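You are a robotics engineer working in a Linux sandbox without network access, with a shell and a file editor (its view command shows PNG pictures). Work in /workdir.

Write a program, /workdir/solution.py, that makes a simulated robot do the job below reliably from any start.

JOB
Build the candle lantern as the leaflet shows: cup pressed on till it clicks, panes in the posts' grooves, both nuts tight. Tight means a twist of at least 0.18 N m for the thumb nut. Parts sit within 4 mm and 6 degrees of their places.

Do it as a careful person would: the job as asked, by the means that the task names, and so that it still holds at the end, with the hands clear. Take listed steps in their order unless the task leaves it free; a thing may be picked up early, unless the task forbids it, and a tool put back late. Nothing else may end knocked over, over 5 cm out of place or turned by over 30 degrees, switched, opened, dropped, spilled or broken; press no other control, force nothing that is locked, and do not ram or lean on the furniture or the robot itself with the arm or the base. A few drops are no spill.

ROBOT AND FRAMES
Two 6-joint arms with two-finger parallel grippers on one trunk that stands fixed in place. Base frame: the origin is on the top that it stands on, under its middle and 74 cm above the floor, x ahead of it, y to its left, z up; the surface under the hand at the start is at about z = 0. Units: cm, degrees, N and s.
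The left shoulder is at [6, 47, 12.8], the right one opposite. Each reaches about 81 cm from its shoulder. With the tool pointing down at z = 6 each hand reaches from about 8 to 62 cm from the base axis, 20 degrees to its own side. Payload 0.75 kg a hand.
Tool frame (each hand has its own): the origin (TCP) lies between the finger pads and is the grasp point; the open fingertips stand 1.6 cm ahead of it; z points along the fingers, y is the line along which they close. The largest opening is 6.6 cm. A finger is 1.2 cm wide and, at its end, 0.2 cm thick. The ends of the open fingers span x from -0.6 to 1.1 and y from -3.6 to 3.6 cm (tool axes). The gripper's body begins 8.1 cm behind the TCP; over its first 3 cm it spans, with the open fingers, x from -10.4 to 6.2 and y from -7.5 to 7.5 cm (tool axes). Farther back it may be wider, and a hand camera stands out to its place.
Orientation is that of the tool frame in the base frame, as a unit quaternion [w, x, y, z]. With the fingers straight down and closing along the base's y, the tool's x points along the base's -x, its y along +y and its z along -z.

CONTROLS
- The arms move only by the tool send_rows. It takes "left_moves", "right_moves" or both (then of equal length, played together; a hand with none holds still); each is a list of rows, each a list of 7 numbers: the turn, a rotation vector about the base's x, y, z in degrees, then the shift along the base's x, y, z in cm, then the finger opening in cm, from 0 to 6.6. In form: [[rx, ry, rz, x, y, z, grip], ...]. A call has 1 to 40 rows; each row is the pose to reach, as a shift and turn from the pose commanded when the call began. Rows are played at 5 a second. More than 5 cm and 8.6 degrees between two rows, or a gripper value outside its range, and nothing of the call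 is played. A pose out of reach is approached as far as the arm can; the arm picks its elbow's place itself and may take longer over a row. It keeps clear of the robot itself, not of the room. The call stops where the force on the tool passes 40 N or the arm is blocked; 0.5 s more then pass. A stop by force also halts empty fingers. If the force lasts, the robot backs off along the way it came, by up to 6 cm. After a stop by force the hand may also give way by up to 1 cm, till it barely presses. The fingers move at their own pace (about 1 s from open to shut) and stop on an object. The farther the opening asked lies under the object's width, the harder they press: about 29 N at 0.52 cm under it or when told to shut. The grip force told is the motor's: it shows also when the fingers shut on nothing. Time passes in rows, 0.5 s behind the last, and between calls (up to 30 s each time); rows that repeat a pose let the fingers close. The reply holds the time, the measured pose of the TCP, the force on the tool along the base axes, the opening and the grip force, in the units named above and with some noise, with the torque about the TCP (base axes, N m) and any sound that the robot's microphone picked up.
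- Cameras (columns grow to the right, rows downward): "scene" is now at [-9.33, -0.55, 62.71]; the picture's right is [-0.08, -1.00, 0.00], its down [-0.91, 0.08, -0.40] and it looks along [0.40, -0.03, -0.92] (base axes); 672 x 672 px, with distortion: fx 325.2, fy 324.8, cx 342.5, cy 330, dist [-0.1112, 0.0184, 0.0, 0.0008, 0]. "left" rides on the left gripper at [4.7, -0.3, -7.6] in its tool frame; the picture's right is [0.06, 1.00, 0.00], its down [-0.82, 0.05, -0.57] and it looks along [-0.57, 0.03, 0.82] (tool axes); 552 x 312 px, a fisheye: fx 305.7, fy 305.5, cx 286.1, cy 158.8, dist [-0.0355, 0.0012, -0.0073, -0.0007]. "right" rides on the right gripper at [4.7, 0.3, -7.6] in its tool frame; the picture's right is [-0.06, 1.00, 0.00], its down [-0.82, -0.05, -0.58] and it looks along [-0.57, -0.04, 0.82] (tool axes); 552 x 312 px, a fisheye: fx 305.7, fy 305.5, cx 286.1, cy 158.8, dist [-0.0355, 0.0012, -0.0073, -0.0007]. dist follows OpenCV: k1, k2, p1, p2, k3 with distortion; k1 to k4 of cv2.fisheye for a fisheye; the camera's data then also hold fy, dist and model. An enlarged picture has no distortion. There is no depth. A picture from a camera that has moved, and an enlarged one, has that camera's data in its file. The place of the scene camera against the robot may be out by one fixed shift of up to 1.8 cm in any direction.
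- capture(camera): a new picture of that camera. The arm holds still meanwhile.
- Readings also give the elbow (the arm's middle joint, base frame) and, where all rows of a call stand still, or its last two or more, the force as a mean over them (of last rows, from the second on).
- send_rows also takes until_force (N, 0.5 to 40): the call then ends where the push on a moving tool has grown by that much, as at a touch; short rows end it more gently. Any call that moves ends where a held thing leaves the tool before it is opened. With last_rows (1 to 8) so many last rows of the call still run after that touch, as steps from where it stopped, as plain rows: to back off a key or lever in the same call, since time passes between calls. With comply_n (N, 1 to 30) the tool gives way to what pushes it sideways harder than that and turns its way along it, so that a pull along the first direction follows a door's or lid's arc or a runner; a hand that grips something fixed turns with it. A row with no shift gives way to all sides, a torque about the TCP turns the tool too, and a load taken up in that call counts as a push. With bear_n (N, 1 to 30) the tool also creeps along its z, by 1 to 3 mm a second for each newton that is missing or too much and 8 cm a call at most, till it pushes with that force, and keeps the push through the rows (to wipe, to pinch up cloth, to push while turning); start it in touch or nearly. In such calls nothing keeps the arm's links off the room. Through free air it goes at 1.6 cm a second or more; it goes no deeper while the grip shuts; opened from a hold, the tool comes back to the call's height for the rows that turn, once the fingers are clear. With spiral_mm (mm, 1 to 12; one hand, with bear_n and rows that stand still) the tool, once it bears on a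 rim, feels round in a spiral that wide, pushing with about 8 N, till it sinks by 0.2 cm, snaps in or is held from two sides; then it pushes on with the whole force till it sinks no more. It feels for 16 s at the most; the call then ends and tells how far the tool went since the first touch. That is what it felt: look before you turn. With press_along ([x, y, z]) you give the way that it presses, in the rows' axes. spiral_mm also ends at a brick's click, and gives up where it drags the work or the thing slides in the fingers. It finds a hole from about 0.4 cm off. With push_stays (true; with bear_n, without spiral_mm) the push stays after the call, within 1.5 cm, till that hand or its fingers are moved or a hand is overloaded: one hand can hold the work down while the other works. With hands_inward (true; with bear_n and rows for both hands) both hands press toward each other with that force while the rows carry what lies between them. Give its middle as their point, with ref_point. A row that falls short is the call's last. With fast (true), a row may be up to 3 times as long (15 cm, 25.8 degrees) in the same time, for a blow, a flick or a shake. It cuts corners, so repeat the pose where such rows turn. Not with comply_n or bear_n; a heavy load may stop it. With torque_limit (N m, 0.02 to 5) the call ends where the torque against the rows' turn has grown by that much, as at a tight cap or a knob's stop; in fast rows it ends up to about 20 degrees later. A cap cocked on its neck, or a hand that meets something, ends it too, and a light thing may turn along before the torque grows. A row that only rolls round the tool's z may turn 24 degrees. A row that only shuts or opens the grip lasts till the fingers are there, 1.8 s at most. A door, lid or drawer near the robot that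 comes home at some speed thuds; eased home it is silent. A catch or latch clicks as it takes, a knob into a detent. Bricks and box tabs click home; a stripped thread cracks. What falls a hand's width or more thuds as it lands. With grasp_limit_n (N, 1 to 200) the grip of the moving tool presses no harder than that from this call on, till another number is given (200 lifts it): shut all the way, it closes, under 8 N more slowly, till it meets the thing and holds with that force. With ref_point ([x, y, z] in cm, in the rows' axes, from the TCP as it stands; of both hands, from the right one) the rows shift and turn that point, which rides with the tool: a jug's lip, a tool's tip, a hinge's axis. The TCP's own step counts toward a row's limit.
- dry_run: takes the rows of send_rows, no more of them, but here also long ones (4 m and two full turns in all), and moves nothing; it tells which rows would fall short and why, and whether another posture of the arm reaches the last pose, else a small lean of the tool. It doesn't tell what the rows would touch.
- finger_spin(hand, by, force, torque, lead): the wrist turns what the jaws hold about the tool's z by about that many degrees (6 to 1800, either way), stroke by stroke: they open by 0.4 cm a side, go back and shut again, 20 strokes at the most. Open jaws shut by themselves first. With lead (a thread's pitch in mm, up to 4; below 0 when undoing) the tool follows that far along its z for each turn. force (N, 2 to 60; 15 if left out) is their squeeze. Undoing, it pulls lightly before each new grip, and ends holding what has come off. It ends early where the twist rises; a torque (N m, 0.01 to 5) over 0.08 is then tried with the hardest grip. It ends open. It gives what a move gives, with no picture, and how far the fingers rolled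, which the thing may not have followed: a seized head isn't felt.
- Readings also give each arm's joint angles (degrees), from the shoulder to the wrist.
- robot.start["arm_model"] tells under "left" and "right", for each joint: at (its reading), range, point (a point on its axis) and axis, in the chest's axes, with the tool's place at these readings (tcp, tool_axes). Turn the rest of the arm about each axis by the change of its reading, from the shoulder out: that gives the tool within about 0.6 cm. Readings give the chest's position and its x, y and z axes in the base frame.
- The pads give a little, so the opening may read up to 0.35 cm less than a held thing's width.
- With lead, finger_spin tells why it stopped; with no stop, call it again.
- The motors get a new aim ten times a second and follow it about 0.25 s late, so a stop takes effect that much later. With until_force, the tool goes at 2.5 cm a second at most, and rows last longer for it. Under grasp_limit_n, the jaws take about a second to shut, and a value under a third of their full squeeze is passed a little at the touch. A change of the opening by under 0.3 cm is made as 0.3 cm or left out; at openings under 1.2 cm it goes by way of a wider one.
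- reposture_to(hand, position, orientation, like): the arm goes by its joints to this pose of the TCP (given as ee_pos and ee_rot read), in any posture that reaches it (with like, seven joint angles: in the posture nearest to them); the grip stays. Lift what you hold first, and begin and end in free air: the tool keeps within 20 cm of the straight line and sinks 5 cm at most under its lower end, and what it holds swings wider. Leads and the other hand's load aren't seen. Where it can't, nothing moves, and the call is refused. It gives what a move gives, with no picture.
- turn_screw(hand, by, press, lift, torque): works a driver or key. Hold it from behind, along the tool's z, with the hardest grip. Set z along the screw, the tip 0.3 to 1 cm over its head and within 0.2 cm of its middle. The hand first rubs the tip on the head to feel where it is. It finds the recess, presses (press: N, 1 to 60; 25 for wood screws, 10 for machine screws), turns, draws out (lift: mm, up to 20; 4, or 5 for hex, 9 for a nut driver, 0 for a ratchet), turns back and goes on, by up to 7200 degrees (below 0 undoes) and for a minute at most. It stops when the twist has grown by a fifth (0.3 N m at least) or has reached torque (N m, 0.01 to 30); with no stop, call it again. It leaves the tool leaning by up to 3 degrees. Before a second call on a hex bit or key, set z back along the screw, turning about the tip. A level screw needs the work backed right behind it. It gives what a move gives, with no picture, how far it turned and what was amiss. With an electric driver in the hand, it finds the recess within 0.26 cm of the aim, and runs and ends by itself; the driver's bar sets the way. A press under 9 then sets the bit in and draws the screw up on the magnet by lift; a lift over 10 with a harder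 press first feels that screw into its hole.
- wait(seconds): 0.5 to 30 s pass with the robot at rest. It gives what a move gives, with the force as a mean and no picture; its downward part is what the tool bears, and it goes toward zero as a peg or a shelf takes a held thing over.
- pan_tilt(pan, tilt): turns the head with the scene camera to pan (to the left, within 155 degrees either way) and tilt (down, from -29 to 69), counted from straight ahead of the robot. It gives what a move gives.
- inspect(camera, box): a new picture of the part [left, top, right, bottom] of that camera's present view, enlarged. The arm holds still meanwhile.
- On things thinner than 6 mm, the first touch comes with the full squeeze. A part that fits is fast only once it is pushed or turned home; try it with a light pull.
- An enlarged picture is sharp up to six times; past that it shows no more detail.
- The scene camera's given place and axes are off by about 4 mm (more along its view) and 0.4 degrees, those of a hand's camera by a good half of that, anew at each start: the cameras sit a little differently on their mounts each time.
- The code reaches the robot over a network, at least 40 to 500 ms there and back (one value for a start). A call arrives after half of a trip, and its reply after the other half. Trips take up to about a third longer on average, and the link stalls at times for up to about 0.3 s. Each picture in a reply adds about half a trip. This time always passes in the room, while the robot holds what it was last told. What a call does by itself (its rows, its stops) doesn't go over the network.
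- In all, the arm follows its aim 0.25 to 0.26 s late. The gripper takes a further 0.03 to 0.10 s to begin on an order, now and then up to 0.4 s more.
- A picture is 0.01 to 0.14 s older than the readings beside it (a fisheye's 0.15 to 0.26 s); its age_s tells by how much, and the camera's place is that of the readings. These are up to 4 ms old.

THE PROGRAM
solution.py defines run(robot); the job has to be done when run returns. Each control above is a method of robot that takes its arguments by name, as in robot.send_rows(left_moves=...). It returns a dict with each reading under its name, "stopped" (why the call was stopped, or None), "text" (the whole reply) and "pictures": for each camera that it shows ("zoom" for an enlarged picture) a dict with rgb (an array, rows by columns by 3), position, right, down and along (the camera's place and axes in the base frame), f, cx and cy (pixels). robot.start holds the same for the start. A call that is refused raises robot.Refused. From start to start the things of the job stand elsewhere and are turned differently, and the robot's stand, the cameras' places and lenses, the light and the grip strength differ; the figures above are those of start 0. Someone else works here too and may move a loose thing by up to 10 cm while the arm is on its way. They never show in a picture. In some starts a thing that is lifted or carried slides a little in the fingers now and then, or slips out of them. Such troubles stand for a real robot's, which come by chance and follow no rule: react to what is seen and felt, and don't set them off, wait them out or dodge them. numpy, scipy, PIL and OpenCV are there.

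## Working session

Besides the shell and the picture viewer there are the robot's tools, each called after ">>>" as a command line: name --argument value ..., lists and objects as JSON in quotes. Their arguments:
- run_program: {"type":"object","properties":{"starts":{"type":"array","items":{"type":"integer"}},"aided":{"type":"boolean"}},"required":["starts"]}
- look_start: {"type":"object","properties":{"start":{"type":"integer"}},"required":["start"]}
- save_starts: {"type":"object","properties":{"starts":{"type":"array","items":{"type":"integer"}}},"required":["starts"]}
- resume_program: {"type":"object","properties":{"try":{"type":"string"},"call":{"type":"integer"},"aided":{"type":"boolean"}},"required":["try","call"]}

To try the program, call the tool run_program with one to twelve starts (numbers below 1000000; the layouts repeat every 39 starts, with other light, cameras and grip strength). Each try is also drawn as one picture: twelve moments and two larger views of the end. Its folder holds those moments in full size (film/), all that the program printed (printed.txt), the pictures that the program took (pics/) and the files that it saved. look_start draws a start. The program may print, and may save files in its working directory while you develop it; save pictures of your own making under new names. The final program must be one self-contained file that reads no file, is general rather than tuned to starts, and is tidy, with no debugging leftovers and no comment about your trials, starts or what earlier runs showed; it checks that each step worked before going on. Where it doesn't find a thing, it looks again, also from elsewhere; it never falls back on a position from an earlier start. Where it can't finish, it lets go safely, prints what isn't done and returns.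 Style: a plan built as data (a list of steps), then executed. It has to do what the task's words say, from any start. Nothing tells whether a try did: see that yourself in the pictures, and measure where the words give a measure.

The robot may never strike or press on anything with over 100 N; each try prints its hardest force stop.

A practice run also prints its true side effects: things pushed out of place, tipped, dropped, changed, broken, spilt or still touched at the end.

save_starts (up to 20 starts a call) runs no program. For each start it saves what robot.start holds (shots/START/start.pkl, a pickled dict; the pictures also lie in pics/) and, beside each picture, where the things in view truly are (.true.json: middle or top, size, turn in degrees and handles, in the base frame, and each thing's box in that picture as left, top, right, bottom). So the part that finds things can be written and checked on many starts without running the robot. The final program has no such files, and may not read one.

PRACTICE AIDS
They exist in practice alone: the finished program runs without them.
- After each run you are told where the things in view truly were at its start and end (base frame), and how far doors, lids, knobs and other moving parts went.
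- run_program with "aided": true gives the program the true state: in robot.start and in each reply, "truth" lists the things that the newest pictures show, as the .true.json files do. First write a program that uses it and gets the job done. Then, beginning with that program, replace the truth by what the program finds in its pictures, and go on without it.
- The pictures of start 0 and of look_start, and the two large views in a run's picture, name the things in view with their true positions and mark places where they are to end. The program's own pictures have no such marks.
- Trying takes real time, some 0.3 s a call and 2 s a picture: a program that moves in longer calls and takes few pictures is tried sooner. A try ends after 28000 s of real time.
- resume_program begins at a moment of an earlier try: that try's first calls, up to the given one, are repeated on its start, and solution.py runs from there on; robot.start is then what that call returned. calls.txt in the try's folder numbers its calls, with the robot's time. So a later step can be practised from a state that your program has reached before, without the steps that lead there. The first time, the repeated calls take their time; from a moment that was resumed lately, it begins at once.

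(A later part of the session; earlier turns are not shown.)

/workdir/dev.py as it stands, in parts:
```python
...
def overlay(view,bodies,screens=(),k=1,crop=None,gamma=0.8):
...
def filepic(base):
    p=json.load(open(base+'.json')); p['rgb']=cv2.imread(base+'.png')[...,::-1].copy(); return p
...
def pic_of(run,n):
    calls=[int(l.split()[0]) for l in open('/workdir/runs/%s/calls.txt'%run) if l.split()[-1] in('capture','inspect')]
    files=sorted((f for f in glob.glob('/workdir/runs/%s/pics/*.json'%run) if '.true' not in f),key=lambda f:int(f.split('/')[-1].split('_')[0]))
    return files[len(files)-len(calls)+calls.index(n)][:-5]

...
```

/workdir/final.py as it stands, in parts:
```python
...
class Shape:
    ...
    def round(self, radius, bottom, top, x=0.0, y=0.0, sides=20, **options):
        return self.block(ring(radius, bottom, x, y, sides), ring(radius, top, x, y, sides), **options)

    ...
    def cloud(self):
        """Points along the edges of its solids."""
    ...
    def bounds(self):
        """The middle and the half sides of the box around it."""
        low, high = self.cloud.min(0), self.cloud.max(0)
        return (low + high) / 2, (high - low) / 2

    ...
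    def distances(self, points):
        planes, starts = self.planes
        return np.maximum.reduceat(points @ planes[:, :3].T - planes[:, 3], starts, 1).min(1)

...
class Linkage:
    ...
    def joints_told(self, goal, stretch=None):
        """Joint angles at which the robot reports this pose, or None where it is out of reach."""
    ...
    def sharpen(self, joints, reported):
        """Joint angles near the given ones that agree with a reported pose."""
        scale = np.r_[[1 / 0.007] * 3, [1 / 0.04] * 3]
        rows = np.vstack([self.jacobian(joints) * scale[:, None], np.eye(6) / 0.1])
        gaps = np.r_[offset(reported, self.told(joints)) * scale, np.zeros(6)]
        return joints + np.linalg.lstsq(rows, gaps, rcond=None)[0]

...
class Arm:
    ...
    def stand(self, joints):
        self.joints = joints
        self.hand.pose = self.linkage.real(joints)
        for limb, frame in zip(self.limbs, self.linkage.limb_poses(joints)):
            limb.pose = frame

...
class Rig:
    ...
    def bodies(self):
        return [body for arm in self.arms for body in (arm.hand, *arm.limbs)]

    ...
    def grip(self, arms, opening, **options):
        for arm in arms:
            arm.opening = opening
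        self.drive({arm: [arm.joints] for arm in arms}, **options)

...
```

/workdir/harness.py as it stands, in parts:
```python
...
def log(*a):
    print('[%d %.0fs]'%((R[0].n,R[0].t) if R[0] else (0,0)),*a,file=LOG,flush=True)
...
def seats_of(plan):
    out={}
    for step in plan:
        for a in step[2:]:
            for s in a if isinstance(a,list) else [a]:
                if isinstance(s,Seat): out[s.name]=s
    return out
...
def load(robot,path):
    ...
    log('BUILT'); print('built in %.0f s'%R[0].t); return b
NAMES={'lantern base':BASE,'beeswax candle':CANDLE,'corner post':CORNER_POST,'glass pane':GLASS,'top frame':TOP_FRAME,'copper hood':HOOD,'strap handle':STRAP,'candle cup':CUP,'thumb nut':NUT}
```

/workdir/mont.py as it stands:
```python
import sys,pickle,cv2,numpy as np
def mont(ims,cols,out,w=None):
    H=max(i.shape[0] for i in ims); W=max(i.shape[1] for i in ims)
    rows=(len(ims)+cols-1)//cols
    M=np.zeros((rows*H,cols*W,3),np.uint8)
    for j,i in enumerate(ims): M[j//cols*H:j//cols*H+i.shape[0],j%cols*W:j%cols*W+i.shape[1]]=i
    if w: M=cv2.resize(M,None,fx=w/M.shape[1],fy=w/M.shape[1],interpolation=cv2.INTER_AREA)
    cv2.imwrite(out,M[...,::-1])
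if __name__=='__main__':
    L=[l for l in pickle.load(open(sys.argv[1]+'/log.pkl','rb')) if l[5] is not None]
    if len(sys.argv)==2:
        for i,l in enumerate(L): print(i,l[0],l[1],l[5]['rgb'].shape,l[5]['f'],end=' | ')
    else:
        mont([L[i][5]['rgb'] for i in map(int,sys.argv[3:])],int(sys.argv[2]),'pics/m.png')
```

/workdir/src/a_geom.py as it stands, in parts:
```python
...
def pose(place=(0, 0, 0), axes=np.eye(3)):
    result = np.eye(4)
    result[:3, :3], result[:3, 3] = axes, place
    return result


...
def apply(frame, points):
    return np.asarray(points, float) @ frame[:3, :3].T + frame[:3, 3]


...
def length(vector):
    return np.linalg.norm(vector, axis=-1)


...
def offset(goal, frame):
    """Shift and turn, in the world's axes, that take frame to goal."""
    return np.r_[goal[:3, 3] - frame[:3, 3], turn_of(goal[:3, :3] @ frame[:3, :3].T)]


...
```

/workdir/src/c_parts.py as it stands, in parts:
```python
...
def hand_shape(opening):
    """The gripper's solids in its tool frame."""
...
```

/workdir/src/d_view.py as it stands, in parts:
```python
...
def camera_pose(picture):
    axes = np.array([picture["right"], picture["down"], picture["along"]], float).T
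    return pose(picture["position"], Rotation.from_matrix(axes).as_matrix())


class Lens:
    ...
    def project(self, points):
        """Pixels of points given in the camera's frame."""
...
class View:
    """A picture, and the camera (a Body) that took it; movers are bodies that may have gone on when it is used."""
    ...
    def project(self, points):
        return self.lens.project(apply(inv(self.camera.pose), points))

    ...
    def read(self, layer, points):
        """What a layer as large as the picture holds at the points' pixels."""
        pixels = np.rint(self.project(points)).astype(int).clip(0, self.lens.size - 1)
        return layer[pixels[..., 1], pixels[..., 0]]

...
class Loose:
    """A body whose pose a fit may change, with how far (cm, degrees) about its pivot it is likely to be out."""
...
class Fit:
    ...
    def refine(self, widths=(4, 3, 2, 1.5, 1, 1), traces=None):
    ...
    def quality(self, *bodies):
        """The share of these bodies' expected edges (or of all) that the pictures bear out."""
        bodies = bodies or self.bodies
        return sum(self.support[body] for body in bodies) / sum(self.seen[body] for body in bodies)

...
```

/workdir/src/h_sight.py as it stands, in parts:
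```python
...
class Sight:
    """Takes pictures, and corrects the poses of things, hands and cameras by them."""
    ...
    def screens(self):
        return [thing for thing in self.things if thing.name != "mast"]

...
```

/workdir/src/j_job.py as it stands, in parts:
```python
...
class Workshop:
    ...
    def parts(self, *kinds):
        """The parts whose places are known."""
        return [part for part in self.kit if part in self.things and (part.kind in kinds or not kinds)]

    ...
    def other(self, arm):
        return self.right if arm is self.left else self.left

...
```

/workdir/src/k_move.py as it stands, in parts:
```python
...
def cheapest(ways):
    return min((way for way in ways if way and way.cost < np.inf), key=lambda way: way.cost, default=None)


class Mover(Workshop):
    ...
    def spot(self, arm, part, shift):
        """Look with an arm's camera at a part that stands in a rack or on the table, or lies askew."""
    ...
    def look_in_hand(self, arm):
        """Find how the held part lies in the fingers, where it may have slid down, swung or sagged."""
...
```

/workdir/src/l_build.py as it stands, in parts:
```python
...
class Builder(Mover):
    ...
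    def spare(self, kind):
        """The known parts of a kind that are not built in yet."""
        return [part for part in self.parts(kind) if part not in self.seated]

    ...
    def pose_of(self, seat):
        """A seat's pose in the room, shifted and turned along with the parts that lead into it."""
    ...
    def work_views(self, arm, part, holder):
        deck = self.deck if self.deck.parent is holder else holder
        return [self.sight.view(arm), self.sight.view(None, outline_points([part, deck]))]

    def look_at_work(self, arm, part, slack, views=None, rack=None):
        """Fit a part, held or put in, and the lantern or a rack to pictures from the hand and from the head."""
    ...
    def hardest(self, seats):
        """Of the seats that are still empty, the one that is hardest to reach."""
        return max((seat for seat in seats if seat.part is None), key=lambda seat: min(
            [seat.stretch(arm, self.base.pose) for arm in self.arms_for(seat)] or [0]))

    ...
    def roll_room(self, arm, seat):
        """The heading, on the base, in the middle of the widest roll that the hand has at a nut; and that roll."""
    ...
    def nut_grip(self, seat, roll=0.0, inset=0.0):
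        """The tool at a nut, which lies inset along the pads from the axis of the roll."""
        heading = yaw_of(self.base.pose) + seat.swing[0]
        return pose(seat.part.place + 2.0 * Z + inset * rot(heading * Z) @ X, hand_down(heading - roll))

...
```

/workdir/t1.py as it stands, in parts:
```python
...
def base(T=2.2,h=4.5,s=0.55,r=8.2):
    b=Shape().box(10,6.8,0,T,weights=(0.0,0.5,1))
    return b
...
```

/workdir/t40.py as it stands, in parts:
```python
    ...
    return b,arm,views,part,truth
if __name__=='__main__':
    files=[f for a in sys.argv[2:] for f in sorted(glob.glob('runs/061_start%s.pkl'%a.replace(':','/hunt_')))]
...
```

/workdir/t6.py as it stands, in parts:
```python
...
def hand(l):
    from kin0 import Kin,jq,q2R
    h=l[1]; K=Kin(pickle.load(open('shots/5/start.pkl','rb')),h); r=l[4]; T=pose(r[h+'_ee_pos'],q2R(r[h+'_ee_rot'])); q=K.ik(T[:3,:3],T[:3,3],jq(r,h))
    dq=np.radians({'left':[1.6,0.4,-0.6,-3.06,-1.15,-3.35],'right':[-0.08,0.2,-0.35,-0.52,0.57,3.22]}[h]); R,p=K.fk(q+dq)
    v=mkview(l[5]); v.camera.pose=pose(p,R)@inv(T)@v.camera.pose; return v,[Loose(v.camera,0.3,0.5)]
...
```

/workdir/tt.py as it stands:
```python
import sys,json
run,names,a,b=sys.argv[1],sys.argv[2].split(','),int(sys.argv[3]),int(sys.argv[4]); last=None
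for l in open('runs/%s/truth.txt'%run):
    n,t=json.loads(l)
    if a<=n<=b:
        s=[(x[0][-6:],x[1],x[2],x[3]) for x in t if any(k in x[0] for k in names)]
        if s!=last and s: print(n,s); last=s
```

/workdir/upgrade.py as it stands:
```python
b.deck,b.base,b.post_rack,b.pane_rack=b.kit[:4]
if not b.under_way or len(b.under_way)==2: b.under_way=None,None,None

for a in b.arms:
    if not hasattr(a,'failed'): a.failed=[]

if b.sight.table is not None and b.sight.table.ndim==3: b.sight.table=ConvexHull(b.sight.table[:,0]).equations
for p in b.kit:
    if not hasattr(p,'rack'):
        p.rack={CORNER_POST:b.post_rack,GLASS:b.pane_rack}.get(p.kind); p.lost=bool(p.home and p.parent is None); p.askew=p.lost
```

```bash
cd /workdir && cat > t44.py <<'EOF'
import harness as H
from dev import *
import builtins; P=builtins.print
b,plan,k=H.load(None,'063_start142/state_810.pkl')
S=H.seats_of(plan); arm=b.right
for s in (S['nut 1'],S['nut 2']):
    s.swing=b.roll_room(arm,s); P(s.swing)
    for inset in (0,PAD/3,PAD):
      for op in (3.4,2.4):
        P(round(inset,2),op,[[round(float(gap(hand_shape(op),b.nut_grip(s,r,inset),p.shape,p.pose)),2) for p in b.parts(STRAP)][0] for r in (-50,-40,-30,-20,0,20,30,40,50)])
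T=b.nut_grip(S['nut 2'],-40,PAD); c=apply(inv(b.base.pose)@T,hand_shape(3.4).cloud)
st=b.parts(STRAP)[0]; d=st.shape.distances(apply(inv(st.local),c)); 
for i in np.argsort(d)[:6]: P(c[i],d[i],hand_shape(3.4).cloud[i])
P(offset(st.pose,b.pose_of(S['strap'])))
EOF
python3 t44.py; grep -n "def hand_down" -A8 src/*.py; python3 -c "
from dev import *
ims=[cv2.imread(f)[...,::-1] for f in sorted(glob.glob('runs/068_start142/film/*.png'))[-1:]]
print(ims[0].shape); import os; print(os.listdir('runs/068_start142'))"
```

```text
(np.float64(1.5277923075851305), 70)
0 3.4 [-0.08, 0.14, 0.48, 0.48, 0.49, 0.49, 0.49, 0.26, -0.07]
0 2.4 [0.14, 0.2, 0.49, 0.49, 0.48, 0.48, 0.48, 0.24, 0.15]
0.08 3.4 [-0.11, 0.2, 0.48, 0.48, 0.5, 0.49, 0.49, 0.33, -0.09]
0.08 2.4 [0.19, 0.26, 0.49, 0.49, 0.48, 0.49, 0.49, 0.32, 0.2]
0.25 3.4 [0.03, 0.32, 0.48, 0.48, 0.51, 0.49, 0.49, 0.45, 0.05]
0.25 2.4 [0.32, 0.36, 0.49, 0.49, 0.48, 0.49, 0.49, 0.45, 0.34]
(np.float64(-0.9662563296954687), 80)
0 3.4 [0.32, 0.41, 0.41, 0.41, 0.44, 0.42, 0.42, 0.42, 0.33]
0 2.4 [0.35, 0.42, 0.41, 0.42, 0.42, 0.42, 0.42, 0.42, 0.33]
0.08 3.4 [0.28, 0.41, 0.41, 0.41, 0.44, 0.44, 0.42, 0.42, 0.33]
0.08 2.4 [0.3, 0.42, 0.41, 0.42, 0.42, 0.42, 0.42, 0.42, 0.3]
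0.25 3.4 [0.2, 0.41, 0.41, 0.41, 0.44, 0.44, 0.42, 0.42, 0.3]
0.25 2.4 [0.2, 0.42, 0.42, 0.42, 0.42, 0.42, 0.42, 0.42, 0.26]
[-9.75  1.27 17.52] 0.4137240661017121 [0.35 1.93 1.62]
[-9.58  1.07 17.52] 0.4160164780102964 [0.35 1.67 1.62]
[-10.2    0.9   17.52] 0.4160271055492626 [0.93 1.93 1.62]
[-10.2    0.9   17.52] 0.4160271055492626 [0.93 1.93 1.62]
[-10.03   0.7   17.52] 0.41831951745784335 [0.93 1.67 1.62]
[-10.03   0.7   17.52] 0.41831951745784335 [0.93 1.67 1.62]
[-0.06 -0.14 -0.01  0.28  0.48  0.5 ]
src/a_geom.py:85:def hand_down(heading, tilt=0.0):
src/a_geom.py-86-    """Tool axes: fingers down, camera looking along heading, fingertips swung that way by tilt."""
src/a_geom.py-87-    return rot(heading * Z) @ rot(-tilt * Y) @ np.diag([-1.0, 1.0, -1.0])
(400, 640, 3)
['film', 'calls.txt', 'solution.py', 'printed.txt', 'pics', 'film.png']
```

```bash
cd /workdir && cat t43.py; for r in 145 151; do echo == $r; n=$(grep -n "===== slide pane 3" runs/063_start$r/log.txt | head -1 | cut -d: -f1); sed -n "$n,$((n+16))p" runs/063_start$r/log.txt | cut -c1-270; done
```

```text
import glob,re,sys
for f in sorted(glob.glob('runs/0%s*/log.txt'%sys.argv[1])):
    cur=None
    for l in open(f):
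        if ' WAY pane' in l: cur=[f[5:-8].replace('_start',':'),l.split('WAY ')[1].split(' right')[0].split(' left')[0]]; ent=[]; inh=[]
        if cur is None: continue
        if 'INHAND' in l: inh.append(re.sub(r'\s+',' ',l.split('sunk ')[1].strip()))
        if 'entry 13.0' in l: ent.append('%.2f'%float(l.split()[4]))
        if ' seated ' in l:
            print(*cur,inh[0],'| ent',*ent[:3],'(%d)'%len(ent),'| seat %.2f'%float(l.split()[3])); cur=None
== 145
[462 729s] ===== slide pane 3 in  cpu 74 rss 219 20:27
[462 729s] WAY pane 3 right 1.4
[464 735s] look r OK pane 0.81/49 pane r 0.66/77 | hand [ 0.   -0.    0.02  0.02  0.    0.01] | pane [-0.    0.01  0.   -0.84 -0.04 -0.26] | pane rack [-0.03  0.03 -0.   -0.   -0.   -0.09] 0.2s
[468 740s] look r OK pane 0.88/78 pane r 0.61/77 | hand [ 0.01  0.    0.03 -0.03 -0.03  0.02] | pane [ 0.    0.    0.01 -0.2   0.17  0.29] | pane rack [-0.02  0.   -0.    0.    0.   -0.02] 0.2s
[477 755s] INHAND pane sunk -0.36 [ 0.12  0.22 -0.3  -0.92  0.28  0.12] 0.67
[480 758s] look r OK pane 0.62/182 base 0.74/301 cup 0.54/115 candle 0.80/64 | hand [-0.04  0.03  0.03  0.08  0.08  0.02] | pane [ 0.    0.    0.07  0.01 -0.1  -0.06] | base [-0.01 -0.    0.   -0.    0.   -0.  ] 1.1s
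[484 763s] look r OK pane 0.59/179 base 0.75/302 cup 0.58/118 candle 0.78/65 | hand [-0.01 -0.04 -0.01 -0.04  0.02  0.04] | pane [0.01 0.01 0.01 0.07 0.02 0.01] | base [ 0.    0.01  0.   -0.    0.    0.  ] 1.2s
[488 770s] entry 14.5 -0.30570910542157925 [-0.05 -0.08 13.74 -0.14  0.09  0.2 ]
[491 771s] look r OK pane 0.61/177 base 0.75/306 cup 0.55/124 candle 0.77/68 | hand [ 0.01 -0.02  0.02 -0.01 -0.05 -0.02] | pane [ 0.02  0.02  0.03 -0.1   0.    0.  ] | base [-0. -0.  0. -0. -0.  0.] 1.2s
[494 777s] entry 13.0 1.0243089043363494 [ 0.08  0.2  13.57  0.86 -0.22  0.03]
[498 780s] look r OK pane 0.60/177 base 0.76/307 cup 0.55/122 candle 0.76/68 | hand [-0.01  0.01  0.01  0.01  0.   -0.02] | pane [ 0.01  0.01  0.01 -0.38  0.32 -0.05] | base [-0.    0.   -0.    0.    0.   -0.01] 1.2s
[501 786s] entry 13.0 1.0858394698718303 [-0.06  0.01 13.64  0.78 -0.1   0.03]
[504 787s] look r OK pane 0.60/175 base 0.75/308 cup 0.58/121 candle 0.79/68 | hand [ 0.   -0.   -0.01 -0.01 -0.01 -0.  ] | pane [ 0.   -0.    0.    0.03  0.06  0.03] | base [ 0.   -0.    0.   -0.    0.    0.02] 1.2s
[507 793s] entry 13.0 1.0098173660697078 [ 0.06  0.03 13.56  0.63 -0.16 -0.06]
[511 795s] look r OK pane 0.60/176 base 0.76/309 cup 0.58/121 candle 0.78/68 | hand [-0.   -0.   -0.   -0.02  0.01  0.  ] | pane [-0.01 -0.    0.01 -0.57  0.52 -0.01] | base [-0.   -0.    0.   -0.    0.   -0.01] 1.0s
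[514 801s] entry 13.0 1.0818615241709235 [-0.03 -0.06 13.63  0.78 -0.08 -0.03]
[518 804s] look r OK pane 0.60/177 base 0.76/308 cup 0.55/123 candle 0.77/69 | hand [ 0.    0.02 -0.01 -0.01  0.01  0.01] | pane [-0.   -0.    0.   -0.03  0.09  0.01] | base [ 0.  0.  0. -0. -0. -0.] 1.1s
== 151
[453 841s] ===== slide pane 3 in  cpu 73 rss 219 20:29
[453 841s] WAY pane 3 right 1.4
[455 847s] look r OK pane 0.86/59 pane r 0.69/75 | hand [ 0.   -0.   -0.01  0.04  0.01  0.  ] | pane [-0.    0.01  0.01 -0.96 -0.04  0.03] | pane rack [-0.02 -0.02  0.   -0.   -0.   -0.05] 0.2s
[458 852s] look r OK pane 0.93/75 pane r 0.66/71 | hand [-0.    0.   -0.   -0.    0.01 -0.01] | pane [ 0.    0.    0.01 -0.05  0.01 -0.  ] | pane rack [ 0.   -0.    0.    0.   -0.    0.01] 0.2s
[466 867s] INHAND pane sunk -0.16 [ 0.14  0.05 -0.06 -0.26  0.2  -0.39] 0.76
[469 870s] look r OK pane 0.73/174 base 0.80/285 cup 0.53/113 candle 0.81/64 | hand [-0.02  0.01  0.03 -0.05 -0.02  0.03] | pane [ 0.01 -0.   -0.    0.07 -0.19 -0.1 ] | base [-0.01 -0.   -0.   -0.   -0.    0.01] 1.1s
[473 876s] look r OK pane 0.69/172 base 0.81/289 cup 0.57/115 candle 0.81/66 | hand [-0.03  0.03  0.02  0.03 -0.01 -0.  ] | pane [ 0.    0.   -0.01  0.02  0.03 -0.03] | base [ 0.    0.   -0.   -0.   -0.   -0.01] 1.1s
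[476 883s] entry 14.5 -0.09733008502222162 [ 0.    0.   13.95 -0.19 -0.06 -0.15]
[480 886s] look r OK pane 0.67/167 base 0.81/291 cup 0.57/123 candle 0.82/70 | hand [-0.   -0.02 -0.   -0.04 -0.04 -0.01] | pane [ 0.01  0.01  0.01  0.08 -0.05 -0.05] | base [ 0.    0.    0.   -0.    0.    0.01] 1.1s
[485 896s] entry 13.0 -0.0001832261763272669 [-0.11 -0.   12.55  0.24 -0.11  0.14]
[511 938s] seated -0.44205053517417914 [-0.52 -0.17 -0.44 -0.3   0.93 -0.95]
[515 942s] look r FAIL pane 0.32/115 base 0.07/302 cup 0.08/165 candle 0.07/93 | hand [0. 0. 0. 0. 0. 0.] | pane [0. 0. 0. 0. 0. 0.] | base [0. 0. 0. 0. 0. 0.] 1.0s
[515 942s] look - FAIL base 0.08/299 cup 0.11/170 candle 0.09/93 post 0.15/296 | hand  | base [0. 0. 0. 0. 0. 0.] 0.9s
[515 942s] look r FAIL pane 0.32/115 base 0.07/302 cup 0.08/165 candle 0.07/93 | hand [0. 0. 0. 0. 0. 0.] | pane [0. 0. 0. 0. 0. 0.] | base [0. 0. 0. 0. 0. 0.] 1.0s
[515 942s] look - FAIL base 0.08/299 cup 0.11/170 candle 0.09/93 post 0.15/296 | hand  | base [0. 0. 0. 0. 0. 0.] 0.7s
[515 942s] PRINT slide pane 3 in: the pane or the base is not where it should be
[520 958s] still frame 0.97 1.0 [-0.01 -0.01]
```

```bash
cd /workdir && awk '$1>=474 && $1<=500' runs/063_start151/raw.txt | cut -d' ' -f1,4,6-16 | cut -c1-120; python3 tt.py 063_start151 pane 465 490 | cut -c1-220;  python3 -c "
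from dev import *
ims=[cv2.imread('runs/063_start%s/ov/%04d.jpg'%x)[...,::-1] for x in ((151,480),(145,491))]
print([i.shape for i in ims])
mont(ims,1,'o.jpg',1344)"
```

```text
474 4 [19.76, -9.47, 26.38] 0.23 27.2 [4.2, 10.9, 5.0] [-0.22, 0.08, -0.02]
475 4 [19.77, -9.48, 26.04] 0.23 27.1 [3.8, 12.5, 6.0] [-0.16, 0.07, -0.03]
476 4 [19.8, -9.45, 25.52] 0.23 27.0 [4.7, 12.2, 5.8] [-0.21, 0.09, 0.0]
477 4 [19.78, -9.5, 25.2] 0.23 27.2 [3.8, 12.8, 4.4] [-0.24, 0.0, -0.03]
478 4 [19.83, -9.48, 25.04] 0.23 26.7 [2.7, 6.5, 5.2] [-0.19, 0.12, 0.0]
481 4 [19.81, -9.51, 24.74] 0.23 26.6 [5.0, 12.1, 4.3] [-0.2, 0.08, 0.01]
482 4 [19.79, -9.52, 24.72] 0.23 27.1 [3.4, 10.1, 10.8] [-0.11, 0.08, -0.01]
483 4 [19.89, -9.45, 24.58] 0.23 27.1 [0.4, 4.0, 13.9] [-0.09, -0.16, -0.02]
484 4 [19.86, -9.48, 24.37] 0.23 27.0 [0.2, 2.5, 13.5] [-0.09, -0.15, -0.04]
485 4 [19.7, -9.53, 24.11] 0.23 26.4 [-0.7, -1.4, 11.1] [0.05, -0.09, -0.01]
486 4 [19.65, -9.75, 24.03] 0.23 27.1 [2.6, 7.3, 10.1] [-0.07, 0.02, -0.02]
487 4 [19.46, -9.61, 23.39] 0.23 26.3 [-2.7, -2.8, 15.8] [-0.07, -0.16, -0.08]
488 4 [19.68, -9.46, 22.14] 0.23 27.4 [-1.1, -0.3, 10.4] [-0.05, -0.01, -0.09]
489 4 [19.7, -9.5, 20.84] 0.23 26.8 [-1.1, 0.3, 6.7] [-0.06, 0.05, 0.01]
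490 4 [19.76, -9.55, 20.46] 0.23 27.2 [0.4, 6.3, 8.1] [-0.06, -0.04, -0.01]
491 4 [19.78, -9.58, 19.36] 0.23 26.8 [-1.4, -0.3, 8.4] [-0.02, -0.08, -0.06]
492 4 [19.97, -9.57, 18.54] 0.23 27.6 [-1.0, 0.1, 7.7] [-0.04, -0.08, -0.06]
493 4 [19.94, -9.58, 17.69] 0.23 26.7 [-1.1, -1.0, 8.2] [-0.06, -0.14, -0.01]
494 4 [19.87, -9.64, 16.96] 0.23 27.0 [1.4, 4.0, 6.7] [-0.02, -0.03, -0.07]
495 4 [19.93, -9.63, 15.93] 0.23 26.7 [-1.6, -0.5, 5.2] [-0.15, -0.06, -0.04]
496 4 [19.97, -9.69, 14.94] 0.23 27.1 [-1.3, -0.9, 5.3] [-0.08, 0.09, -0.04]
497 4 [19.95, -9.61, 14.18] 0.23 26.9 [-1.0, -0.2, 4.6] [-0.12, 0.05, -0.12]
498 4 [19.9, -9.7, 13.24] 0.23 27.0 [-2.4, -4.2, 3.0] [0.11, -0.2, -0.1]
499 4 [19.94, -9.51, 12.57] 0.23 27.2 [-1.9, 0.8, 6.8] [-0.16, -0.03, -0.12]
500 4 [19.85, -9.45, 12.25] 0.23 27.0 [-1.0, 2.1, 8.7] [0.09, -0.39, -0.09]
465 [('s pane', [45.5, -9.4, 7.0], 0.0, 1), ('s pane', [19.1, -9.5, 29.9], 46.0, 1), ('s pane', [12.3, -2.9, 8.7], 46.0, 0), ('s pane', [19.0, -2.8, 8.7], 136.0, 0)]
468 [('s pane', [45.5, -9.4, 7.0], 0.0, 1), ('s pane', [19.2, -9.9, 24.9], 46.0, 0), ('s pane', [12.3, -2.9, 8.7], 46.0, 0), ('s pane', [19.0, -2.8, 8.7], 136.0, 0)]
472 [('s pane', [45.5, -9.4, 7.0], 0.0, 1), ('s pane', [19.2, -9.7, 23.5], 46.0, 0), ('s pane', [12.3, -2.9, 8.7], 46.0, 0), ('s pane', [19.0, -2.8, 8.7], 136.0, 0)]
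479 [('s pane', [45.5, -9.4, 7.0], 0.0, 1), ('s pane', [19.3, -9.7, 22.0], 46.0, 0), ('s pane', [12.3, -2.9, 8.7], 46.0, 0), ('s pane', [19.0, -2.8, 8.7], 136.0, 0)]
480 [('s pane', [45.5, -9.4, 7.0], 0.0, 1), ('s pane', [19.3, -9.7, 21.9], 46.0, 0), ('s pane', [12.3, -2.9, 8.7], 46.0, 0), ('s pane', [19.0, -2.8, 8.7], 136.0, 0)]
[(672, 1344, 3), (672, 1344, 3)]
```

View /workdir/o.jpg

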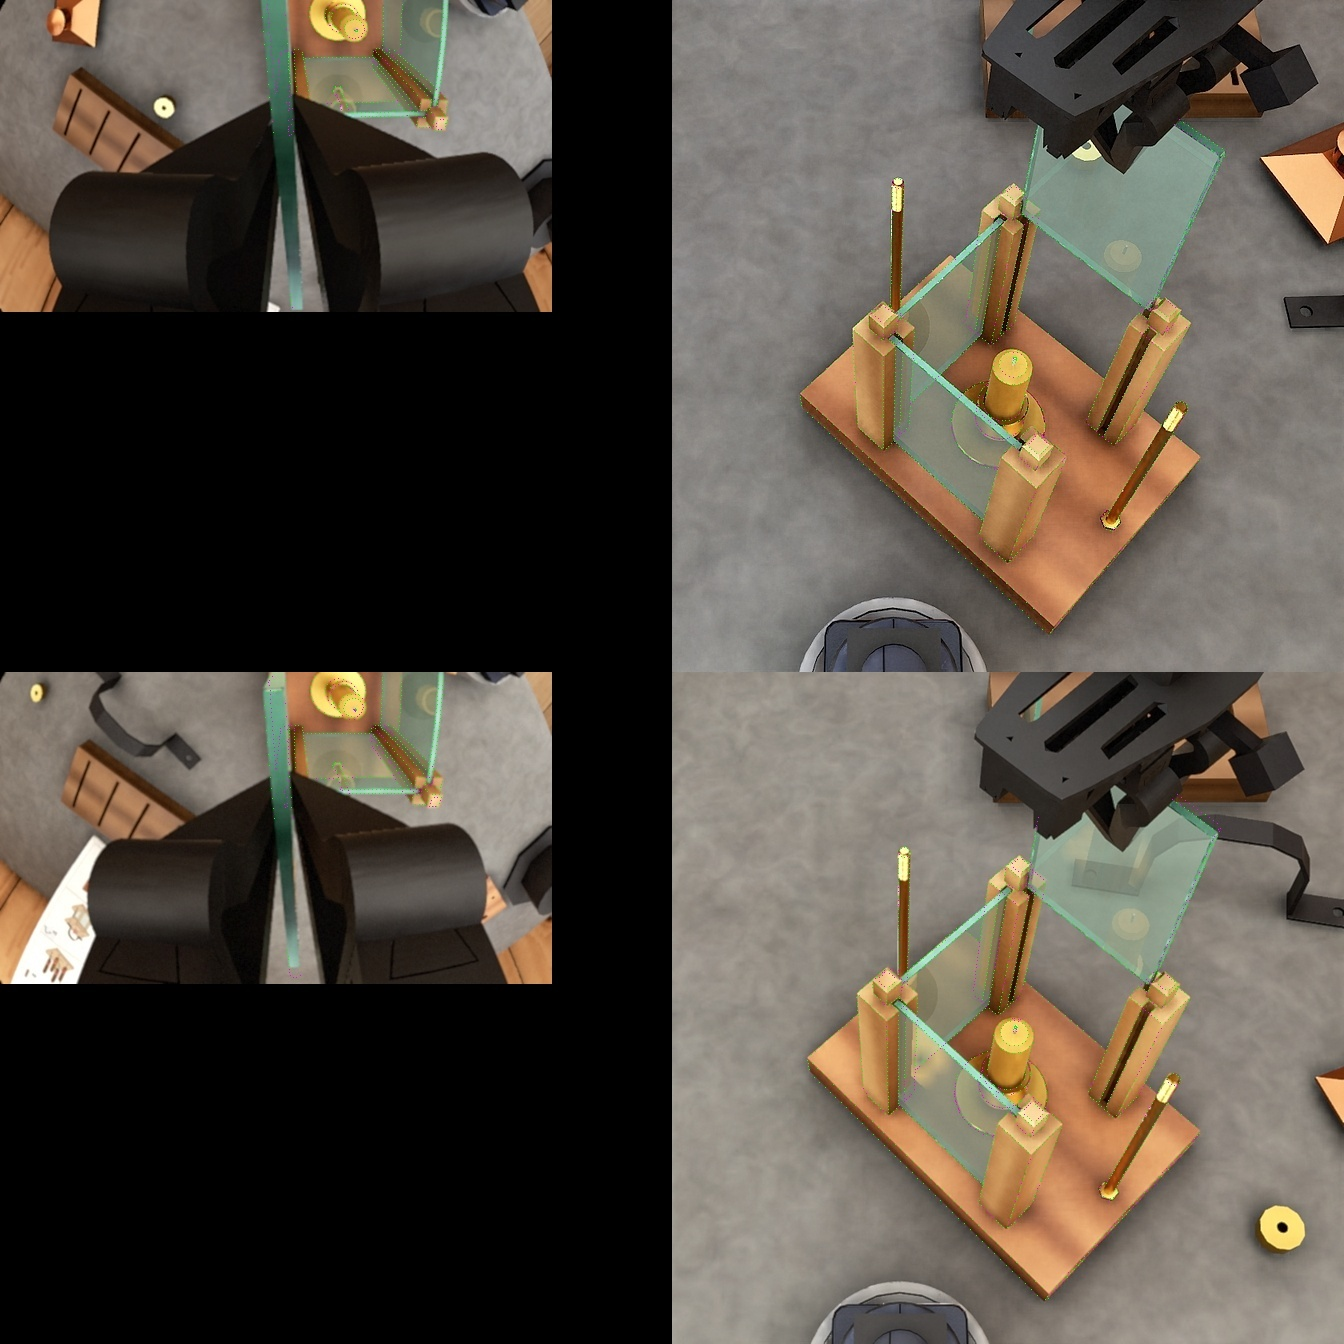

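```bash
cd /workdir && cat dev.py | head -60; head -c 600 runs/063_start151/pics/300_*.json | head -40; nproc
```

```text
import glob,pickle,json,sys,time
for f in sorted(glob.glob('/workdir/src/*.py')): exec(compile(open(f).read(),f,'exec'))
np.set_printoptions(precision=2,suppress=True,linewidth=180)
from mont import mont
def pics(run): return [l for l in pickle.load(open(run+'/log.pkl','rb')) if l[5] is not None]
def overlay(view,bodies,screens=(),k=1,crop=None,gamma=0.8):
    im=cv2.resize((255*(view.rgb/255)**gamma).astype(np.uint8),None,fx=k,fy=k,interpolation=cv2.INTER_CUBIC)
    allp=[]
    for b in bodies:
        t=Trace(view,b,[*bodies,*screens],4.0)
        if len(t.points)==0: continue
        t.locate(); gap,clear=t.match(3,1); allp.append(t.pixels)
        for p,g,c in zip(t.pixels,gap,clear):
            q=np.rint((p+0.5)*k-0.5).astype(int)
            im[max(q[1],0):q[1]+1+(k>1),max(q[0],0):q[0]+1+(k>1)]=(0,255,0) if abs(g)<1 and c>0.4 else (255,0,255)
    if crop and allp:
        a=np.vstack(allp); c=((a.min(0)+a.max(0))/2*k).astype(int); c=c.clip(crop//2,np.maximum(np.array(im.shape[1::-1])-crop//2,crop//2))
        im=im[max(c[1]-crop//2,0):c[1]+crop//2,max(c[0]-crop//2,0):c[0]+crop//2]
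    return im
def filepic(base):
    p=json.load(open(base+'.json')); p['rgb']=cv2.imread(base+'.png')[...,::-1].copy(); return p
def rectify(view,frame,hx,hy,s=40):
    gx,gy=np.meshgrid(np.arange(-hx,hx,1/s),np.arange(hy,-hy,-1/s))
    px=view.project(apply(frame,np.stack([gx,gy,0*gx],-1))).astype(np.float32)
    return cv2.remap(view.rgb,px,None,cv2.INTER_CUBIC)
def pic_of(run,n):
    calls=[int(l.split()[0]) for l in open('/workdir/runs/%s/calls.txt'%run) if l.split()[-1] in('capture','inspect')]
    files=sorted((f for f in glob.glob('/workdir/runs/%s/pics/*.json'%run) if '.true' not in f),key=lambda f:int(f.split('/')[-1].split('_')[0]))
    return files[len(files)-len(calls)+calls.index(n)][:-5]

def spy(*a): pass
def fmt(T): return '(%.2f %.2f %.2f y%.1f l%.1f)'%(*T[:3,3],yaw_of(T),lean_of(T))
GIVEN=[]
_fallen=Part.fallen
Part.fallen=lambda s: _fallen(s) and s not in GIVEN
{"position": [34.08, 22.41, 29.15], "right": [0.9123, -0.4092, 0.0158], "down": [-0.3412, -0.7382, 0.582], "along": [-0.2265, -0.5363, -0.8131], "f": 305.7, "cx": 286.1, "cy": 158.8, "fy": 305.5, "dist": [-0.0355, 0.0012, -0.0073, -0.0007], "model": "fisheye", "age_s": 0.239}2
```

```bash
cd /workdir && cat > t45.py <<'EOF'
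"""offline replay of the looks of an insertion: python3 t45.py 'slide pane' [variant]"""
import harness as H, dev, sys, re, builtins
from dev import *
P=builtins.print
H.Sight.measure=H._measure; dev.log=lambda *a:None; cv2.setNumThreads(1)
def cases(prefix,runs='063'):
    for f in sorted(glob.glob('/workdir/runs/%s*/log.txt'%runs)):
        run=f.split('/')[-2]; L=open(f).read().split('\n')
        for i,l in enumerate(L):
            if '===== '+prefix in l and i+1<len(L) and ' WAY ' in L[i+1]:
                seq=[]
                for m in L[i+2:]:
                    if 'PRINT' in m or '=====' in m or 'DONE' in m or not m: break
                    seq.append((m.split('] ')[1].split()[0],int(m[1:].split()[0]),m))
                if [s[0] for s in seq[:3]]==['look','look','INHAND']: yield run,int(l[1:].split()[0]),seq
def truth_at(run):
    return {n:t for n,t in map(json.loads,open('/workdir/runs/%s/truth.txt'%run))}
def prepare(run,n):
    b,plan,k=H.load(None,'%s/state_%d.pkl'%(run,n)); seats=plan[k][2]
    seat=b.hardest(seats); way=cheapest(b.way(p,b.base.pose@seat.frame,seat.rise) for p in b.spare(seat.kind))
    seat.turn=inv(b.base.pose@seat.frame)@way.goal
    return b,seat,way
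def feed(b,run,arm,calls):
    calls=list(calls)
    def view(a=None,points=None):
        pic=filepic(pic_of(run,calls.pop(0)))
        if a:
            told=camera_pose(pic)@inv(a.mount); a.stand(a.linkage.sharpen(a.linkage.joints_told(told),told))
        return View(pic,a.camera if a else b.sight.head,() if a else b.rig.bodies())
    b.sight.view=view
def replay(run,n,seq,upto=None):
    b,seat,way=prepare(run,n); arm,part=way.arm,way.part; arm.hand.shape=hand_shape(round(part.kind.opening,1))
    b.other(arm).stand(PARKED); out=[]
    for s,shift in zip(seq[:2],(0.6,0.15)):
        feed(b,run,arm,[s[1]]); b.spot(arm,part,shift)
    part.grip,part.parent,arm.held=way.grip,arm.hand,part; part.local=inv(way.grip); arm.hand.shape=hand_shape(round(part.kind.width-0.08,1))
    feed(b,run,arm,[seq[2][1]-1,seq[2][1]]); b.look_in_hand(arm)
    slack=1.0
    for s in seq[3:]:
        if s[0]=='entry' and float(s[2].split()[3])==seat.entries[-1] or s[0]=='seated': break
        if s[0]=='look':
            feed(b,run,arm,[s[1]-1,s[1]]); views=b.work_views(arm,part,b.base); b.look_at_work(arm,part,slack,views); slack=0.4; last=s[1]
    return b,seat,arm,part,views,last
if __name__=='__main__':
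    if len(sys.argv)>2: exec(open(sys.argv[2]).read())
    rows=[]
    for run,n,seq in cases(sys.argv[1]):
        try: b,seat,arm,part,views,last=replay(run,n,seq)
        except Trouble as e: P(run,n,e); continue
        T=truth_at(run)[last]; mid=apply(part.pose,part.shape.bounds[0])
        tp=min((t for t in T if H.NAMES.get(t[0]) is part.kind),key=lambda t:length(np.array(t[1])-mid)); tb=[t for t in T if t[0]=='lantern base'][0]
        err=(mid-b.base.place)-(np.array(tp[1])-np.array(tb[1])*[1,1,0]); err=err@b.pose_of(seat)[:3,:3]
        pv=pose(part.kind.point); inh=offset(part.local@part.grip@pv,pv)
        q=Fit(views,[part],[Loose(part,0.001,0.001)],b.sight.screens()).refine((1,)).quality()
        rows.append(np.r_[err,inh,q]); P(run[-3:],n,arm.side[0],seat.name,'err',err,'inhand',inh,'q %.2f'%q,flush=True)
    rows=np.array(rows); P('mean',rows.mean(0)); P('std ',rows.std(0)); P('max ',np.abs(rows-rows.mean(0)).max(0))
EOF
time python3 t45.py 'slide pane' 2>&1 | tail -45
```

```text
140 450 r pane 1 err [-0.07 -0.03  0.03] inhand [-0.01 -0.02 -0.05 -0.21  0.05  0.09] q 0.81
140 506 r pane 3 err [-0.08 -0.03  0.06] inhand [ 0.04 -0.02 -0.08 -0.14 -0.17  0.01] q 0.76
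140 564 r pane 2 err [0.04 0.05 0.09] inhand [ 0.09 -0.03  0.02 -0.1   0.42  0.16] q 0.83
141 405 r pane 3 err [-0.04  0.01  0.12] inhand [ 0.04 -0.02 -0.12 -0.22 -0.04 -0.12] q 0.78
141 460 r pane 1 err [-0.13  0.03  0.17] inhand [ 0.06 -0.01  1.08 -0.25 -0.19 -0.21] q 0.77
141 515 r pane 4 err [-0.01  0.07  0.09] inhand [ 0.02 -0.02  0.12 -0.31  0.14  0.05] q 0.74
142 364 r pane 1 err [-0.08  0.04  0.34] inhand [ 0.01  0.01 -0.12 -0.08 -0.17  0.11] q 0.72
142 416 r pane 3 err [ 0.   -0.08  0.12] inhand [ 0.12 -0.01  0.    0.08 -0.08 -0.04] q 0.71
142 473 r pane 2 err [ 0.   -0.04  0.11] inhand [-0.04 -0.02 -0.06  0.    0.73  0.15] q 0.78
143 454 r pane 3 err [-0.01  0.01 -0.01] inhand [-0.06 -0.02  0.03 -0.17  0.19  0.08] q 0.77
143 514 r pane 1 err [0.04 0.07 0.06] inhand [-0.03 -0.01  1.43 -0.15  0.3  -0.19] q 0.73
143 575 r pane 4 err [0.08 0.04 0.14] inhand [-0.03 -0.01  0.21 -0.3   0.37  0.19] q 0.82
145 408 r pane 1 err [-0.04 -0.05  0.06] inhand [-0.06 -0.01  0.06  0.05  0.58  0.16] q 0.71
145 462 r pane 3 err [0.02 0.09 0.5 ] inhand [-0.01  0.06 -0.46 -0.86  0.35  0.16] q 0.61
146 450 r pane 3 err [ 0.04 -0.04  0.15] inhand [ 0.07 -0.02  0.02 -0.27  0.18  0.02] q 0.77
146 505 r pane 1 err [0.05 0.05 0.17] inhand [-0.02 -0.02 -0.2  -0.18  0.04 -0.05] q 0.71
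146 560 r pane 4 err [-0.    0.06  0.08] inhand [-0.01 -0.02 -0.06 -0.19  0.04  0.01] q 0.83
147 453 r pane 1 err [-0.1   0.01  0.05] inhand [-0.05 -0.02 -0.2  -0.11  0.27  0.22] q 0.79
147 506 r pane 3 err [-0.03 -0.05  0.02] inhand [ 0.01 -0.03 -0.15  0.05  0.08  0.19] q 0.82
147 558 r pane 2 err [-0.02  0.01  0.01] inhand [-0.02 -0.02 -0.06 -0.    0.31  0.25] q 0.79
150 495 r pane 1 err [-0.02  0.02  0.03] inhand [-0.01 -0.01  0.03 -0.09  0.39  0.13] q 0.77
150 550 r pane 3 err [-0.12  0.04  0.17] inhand [ 0.2  -0.01  1.55  0.   -0.41 -0.11] q 0.69
150 602 r pane 2 err [0.   0.11 0.05] inhand [ 0.13 -0.02 -0.06 -0.   -0.27  0.13] q 0.81
151 392 r pane 1 err [-0.05 -0.05  0.12] inhand [ 0.   -0.01 -0.21 -0.27 -0.56  0.04] q 0.74
151 453 r pane 3 err [-0.    0.02  0.2 ] inhand [-0.   -0.01 -0.15 -0.23 -0.3  -0.21] q 0.67
mean [-0.02  0.01  0.12  0.02 -0.01  0.1  -0.16  0.09  0.05  0.76]
std  [0.05 0.05 0.11 0.06 0.02 0.48 0.18 0.31 0.13 0.05]
max  [0.11 0.1  0.38 0.18 0.08 1.44 0.7  0.65 0.26 0.15]
real	1m56.282s
user	2m43.500s
sys	0m0.827s
```

```bash
cd /workdir && cat > t46.py <<'EOF'
from t45 import *
ims=[]
for run,n,seq in cases('slide pane'):
    if (run[-3:],n) not in (('151',453),('140',450),('143',575)): continue
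    b,seat,arm,part,views,last=replay(run,n,seq); v=views[1]
    px=v.project(apply(part.pose,np.array([[-4.15,0,0],[4.15,0,0]])))
    for p in px:
        x,y=p.astype(int); raw=cv2.resize(v.rgb[y-40:y+40,x-40:x+40],None,fx=4,fy=4,interpolation=cv2.INTER_CUBIC)
        ims.append(raw); o=overlay(v,[part],b.sight.screens(),4,gamma=1); ims.append(o[4*y-160:4*y+160,4*x-160:4*x+160])
mont(ims,4,'o.jpg')
EOF
python3 t46.py
```

```text
(no output)
```

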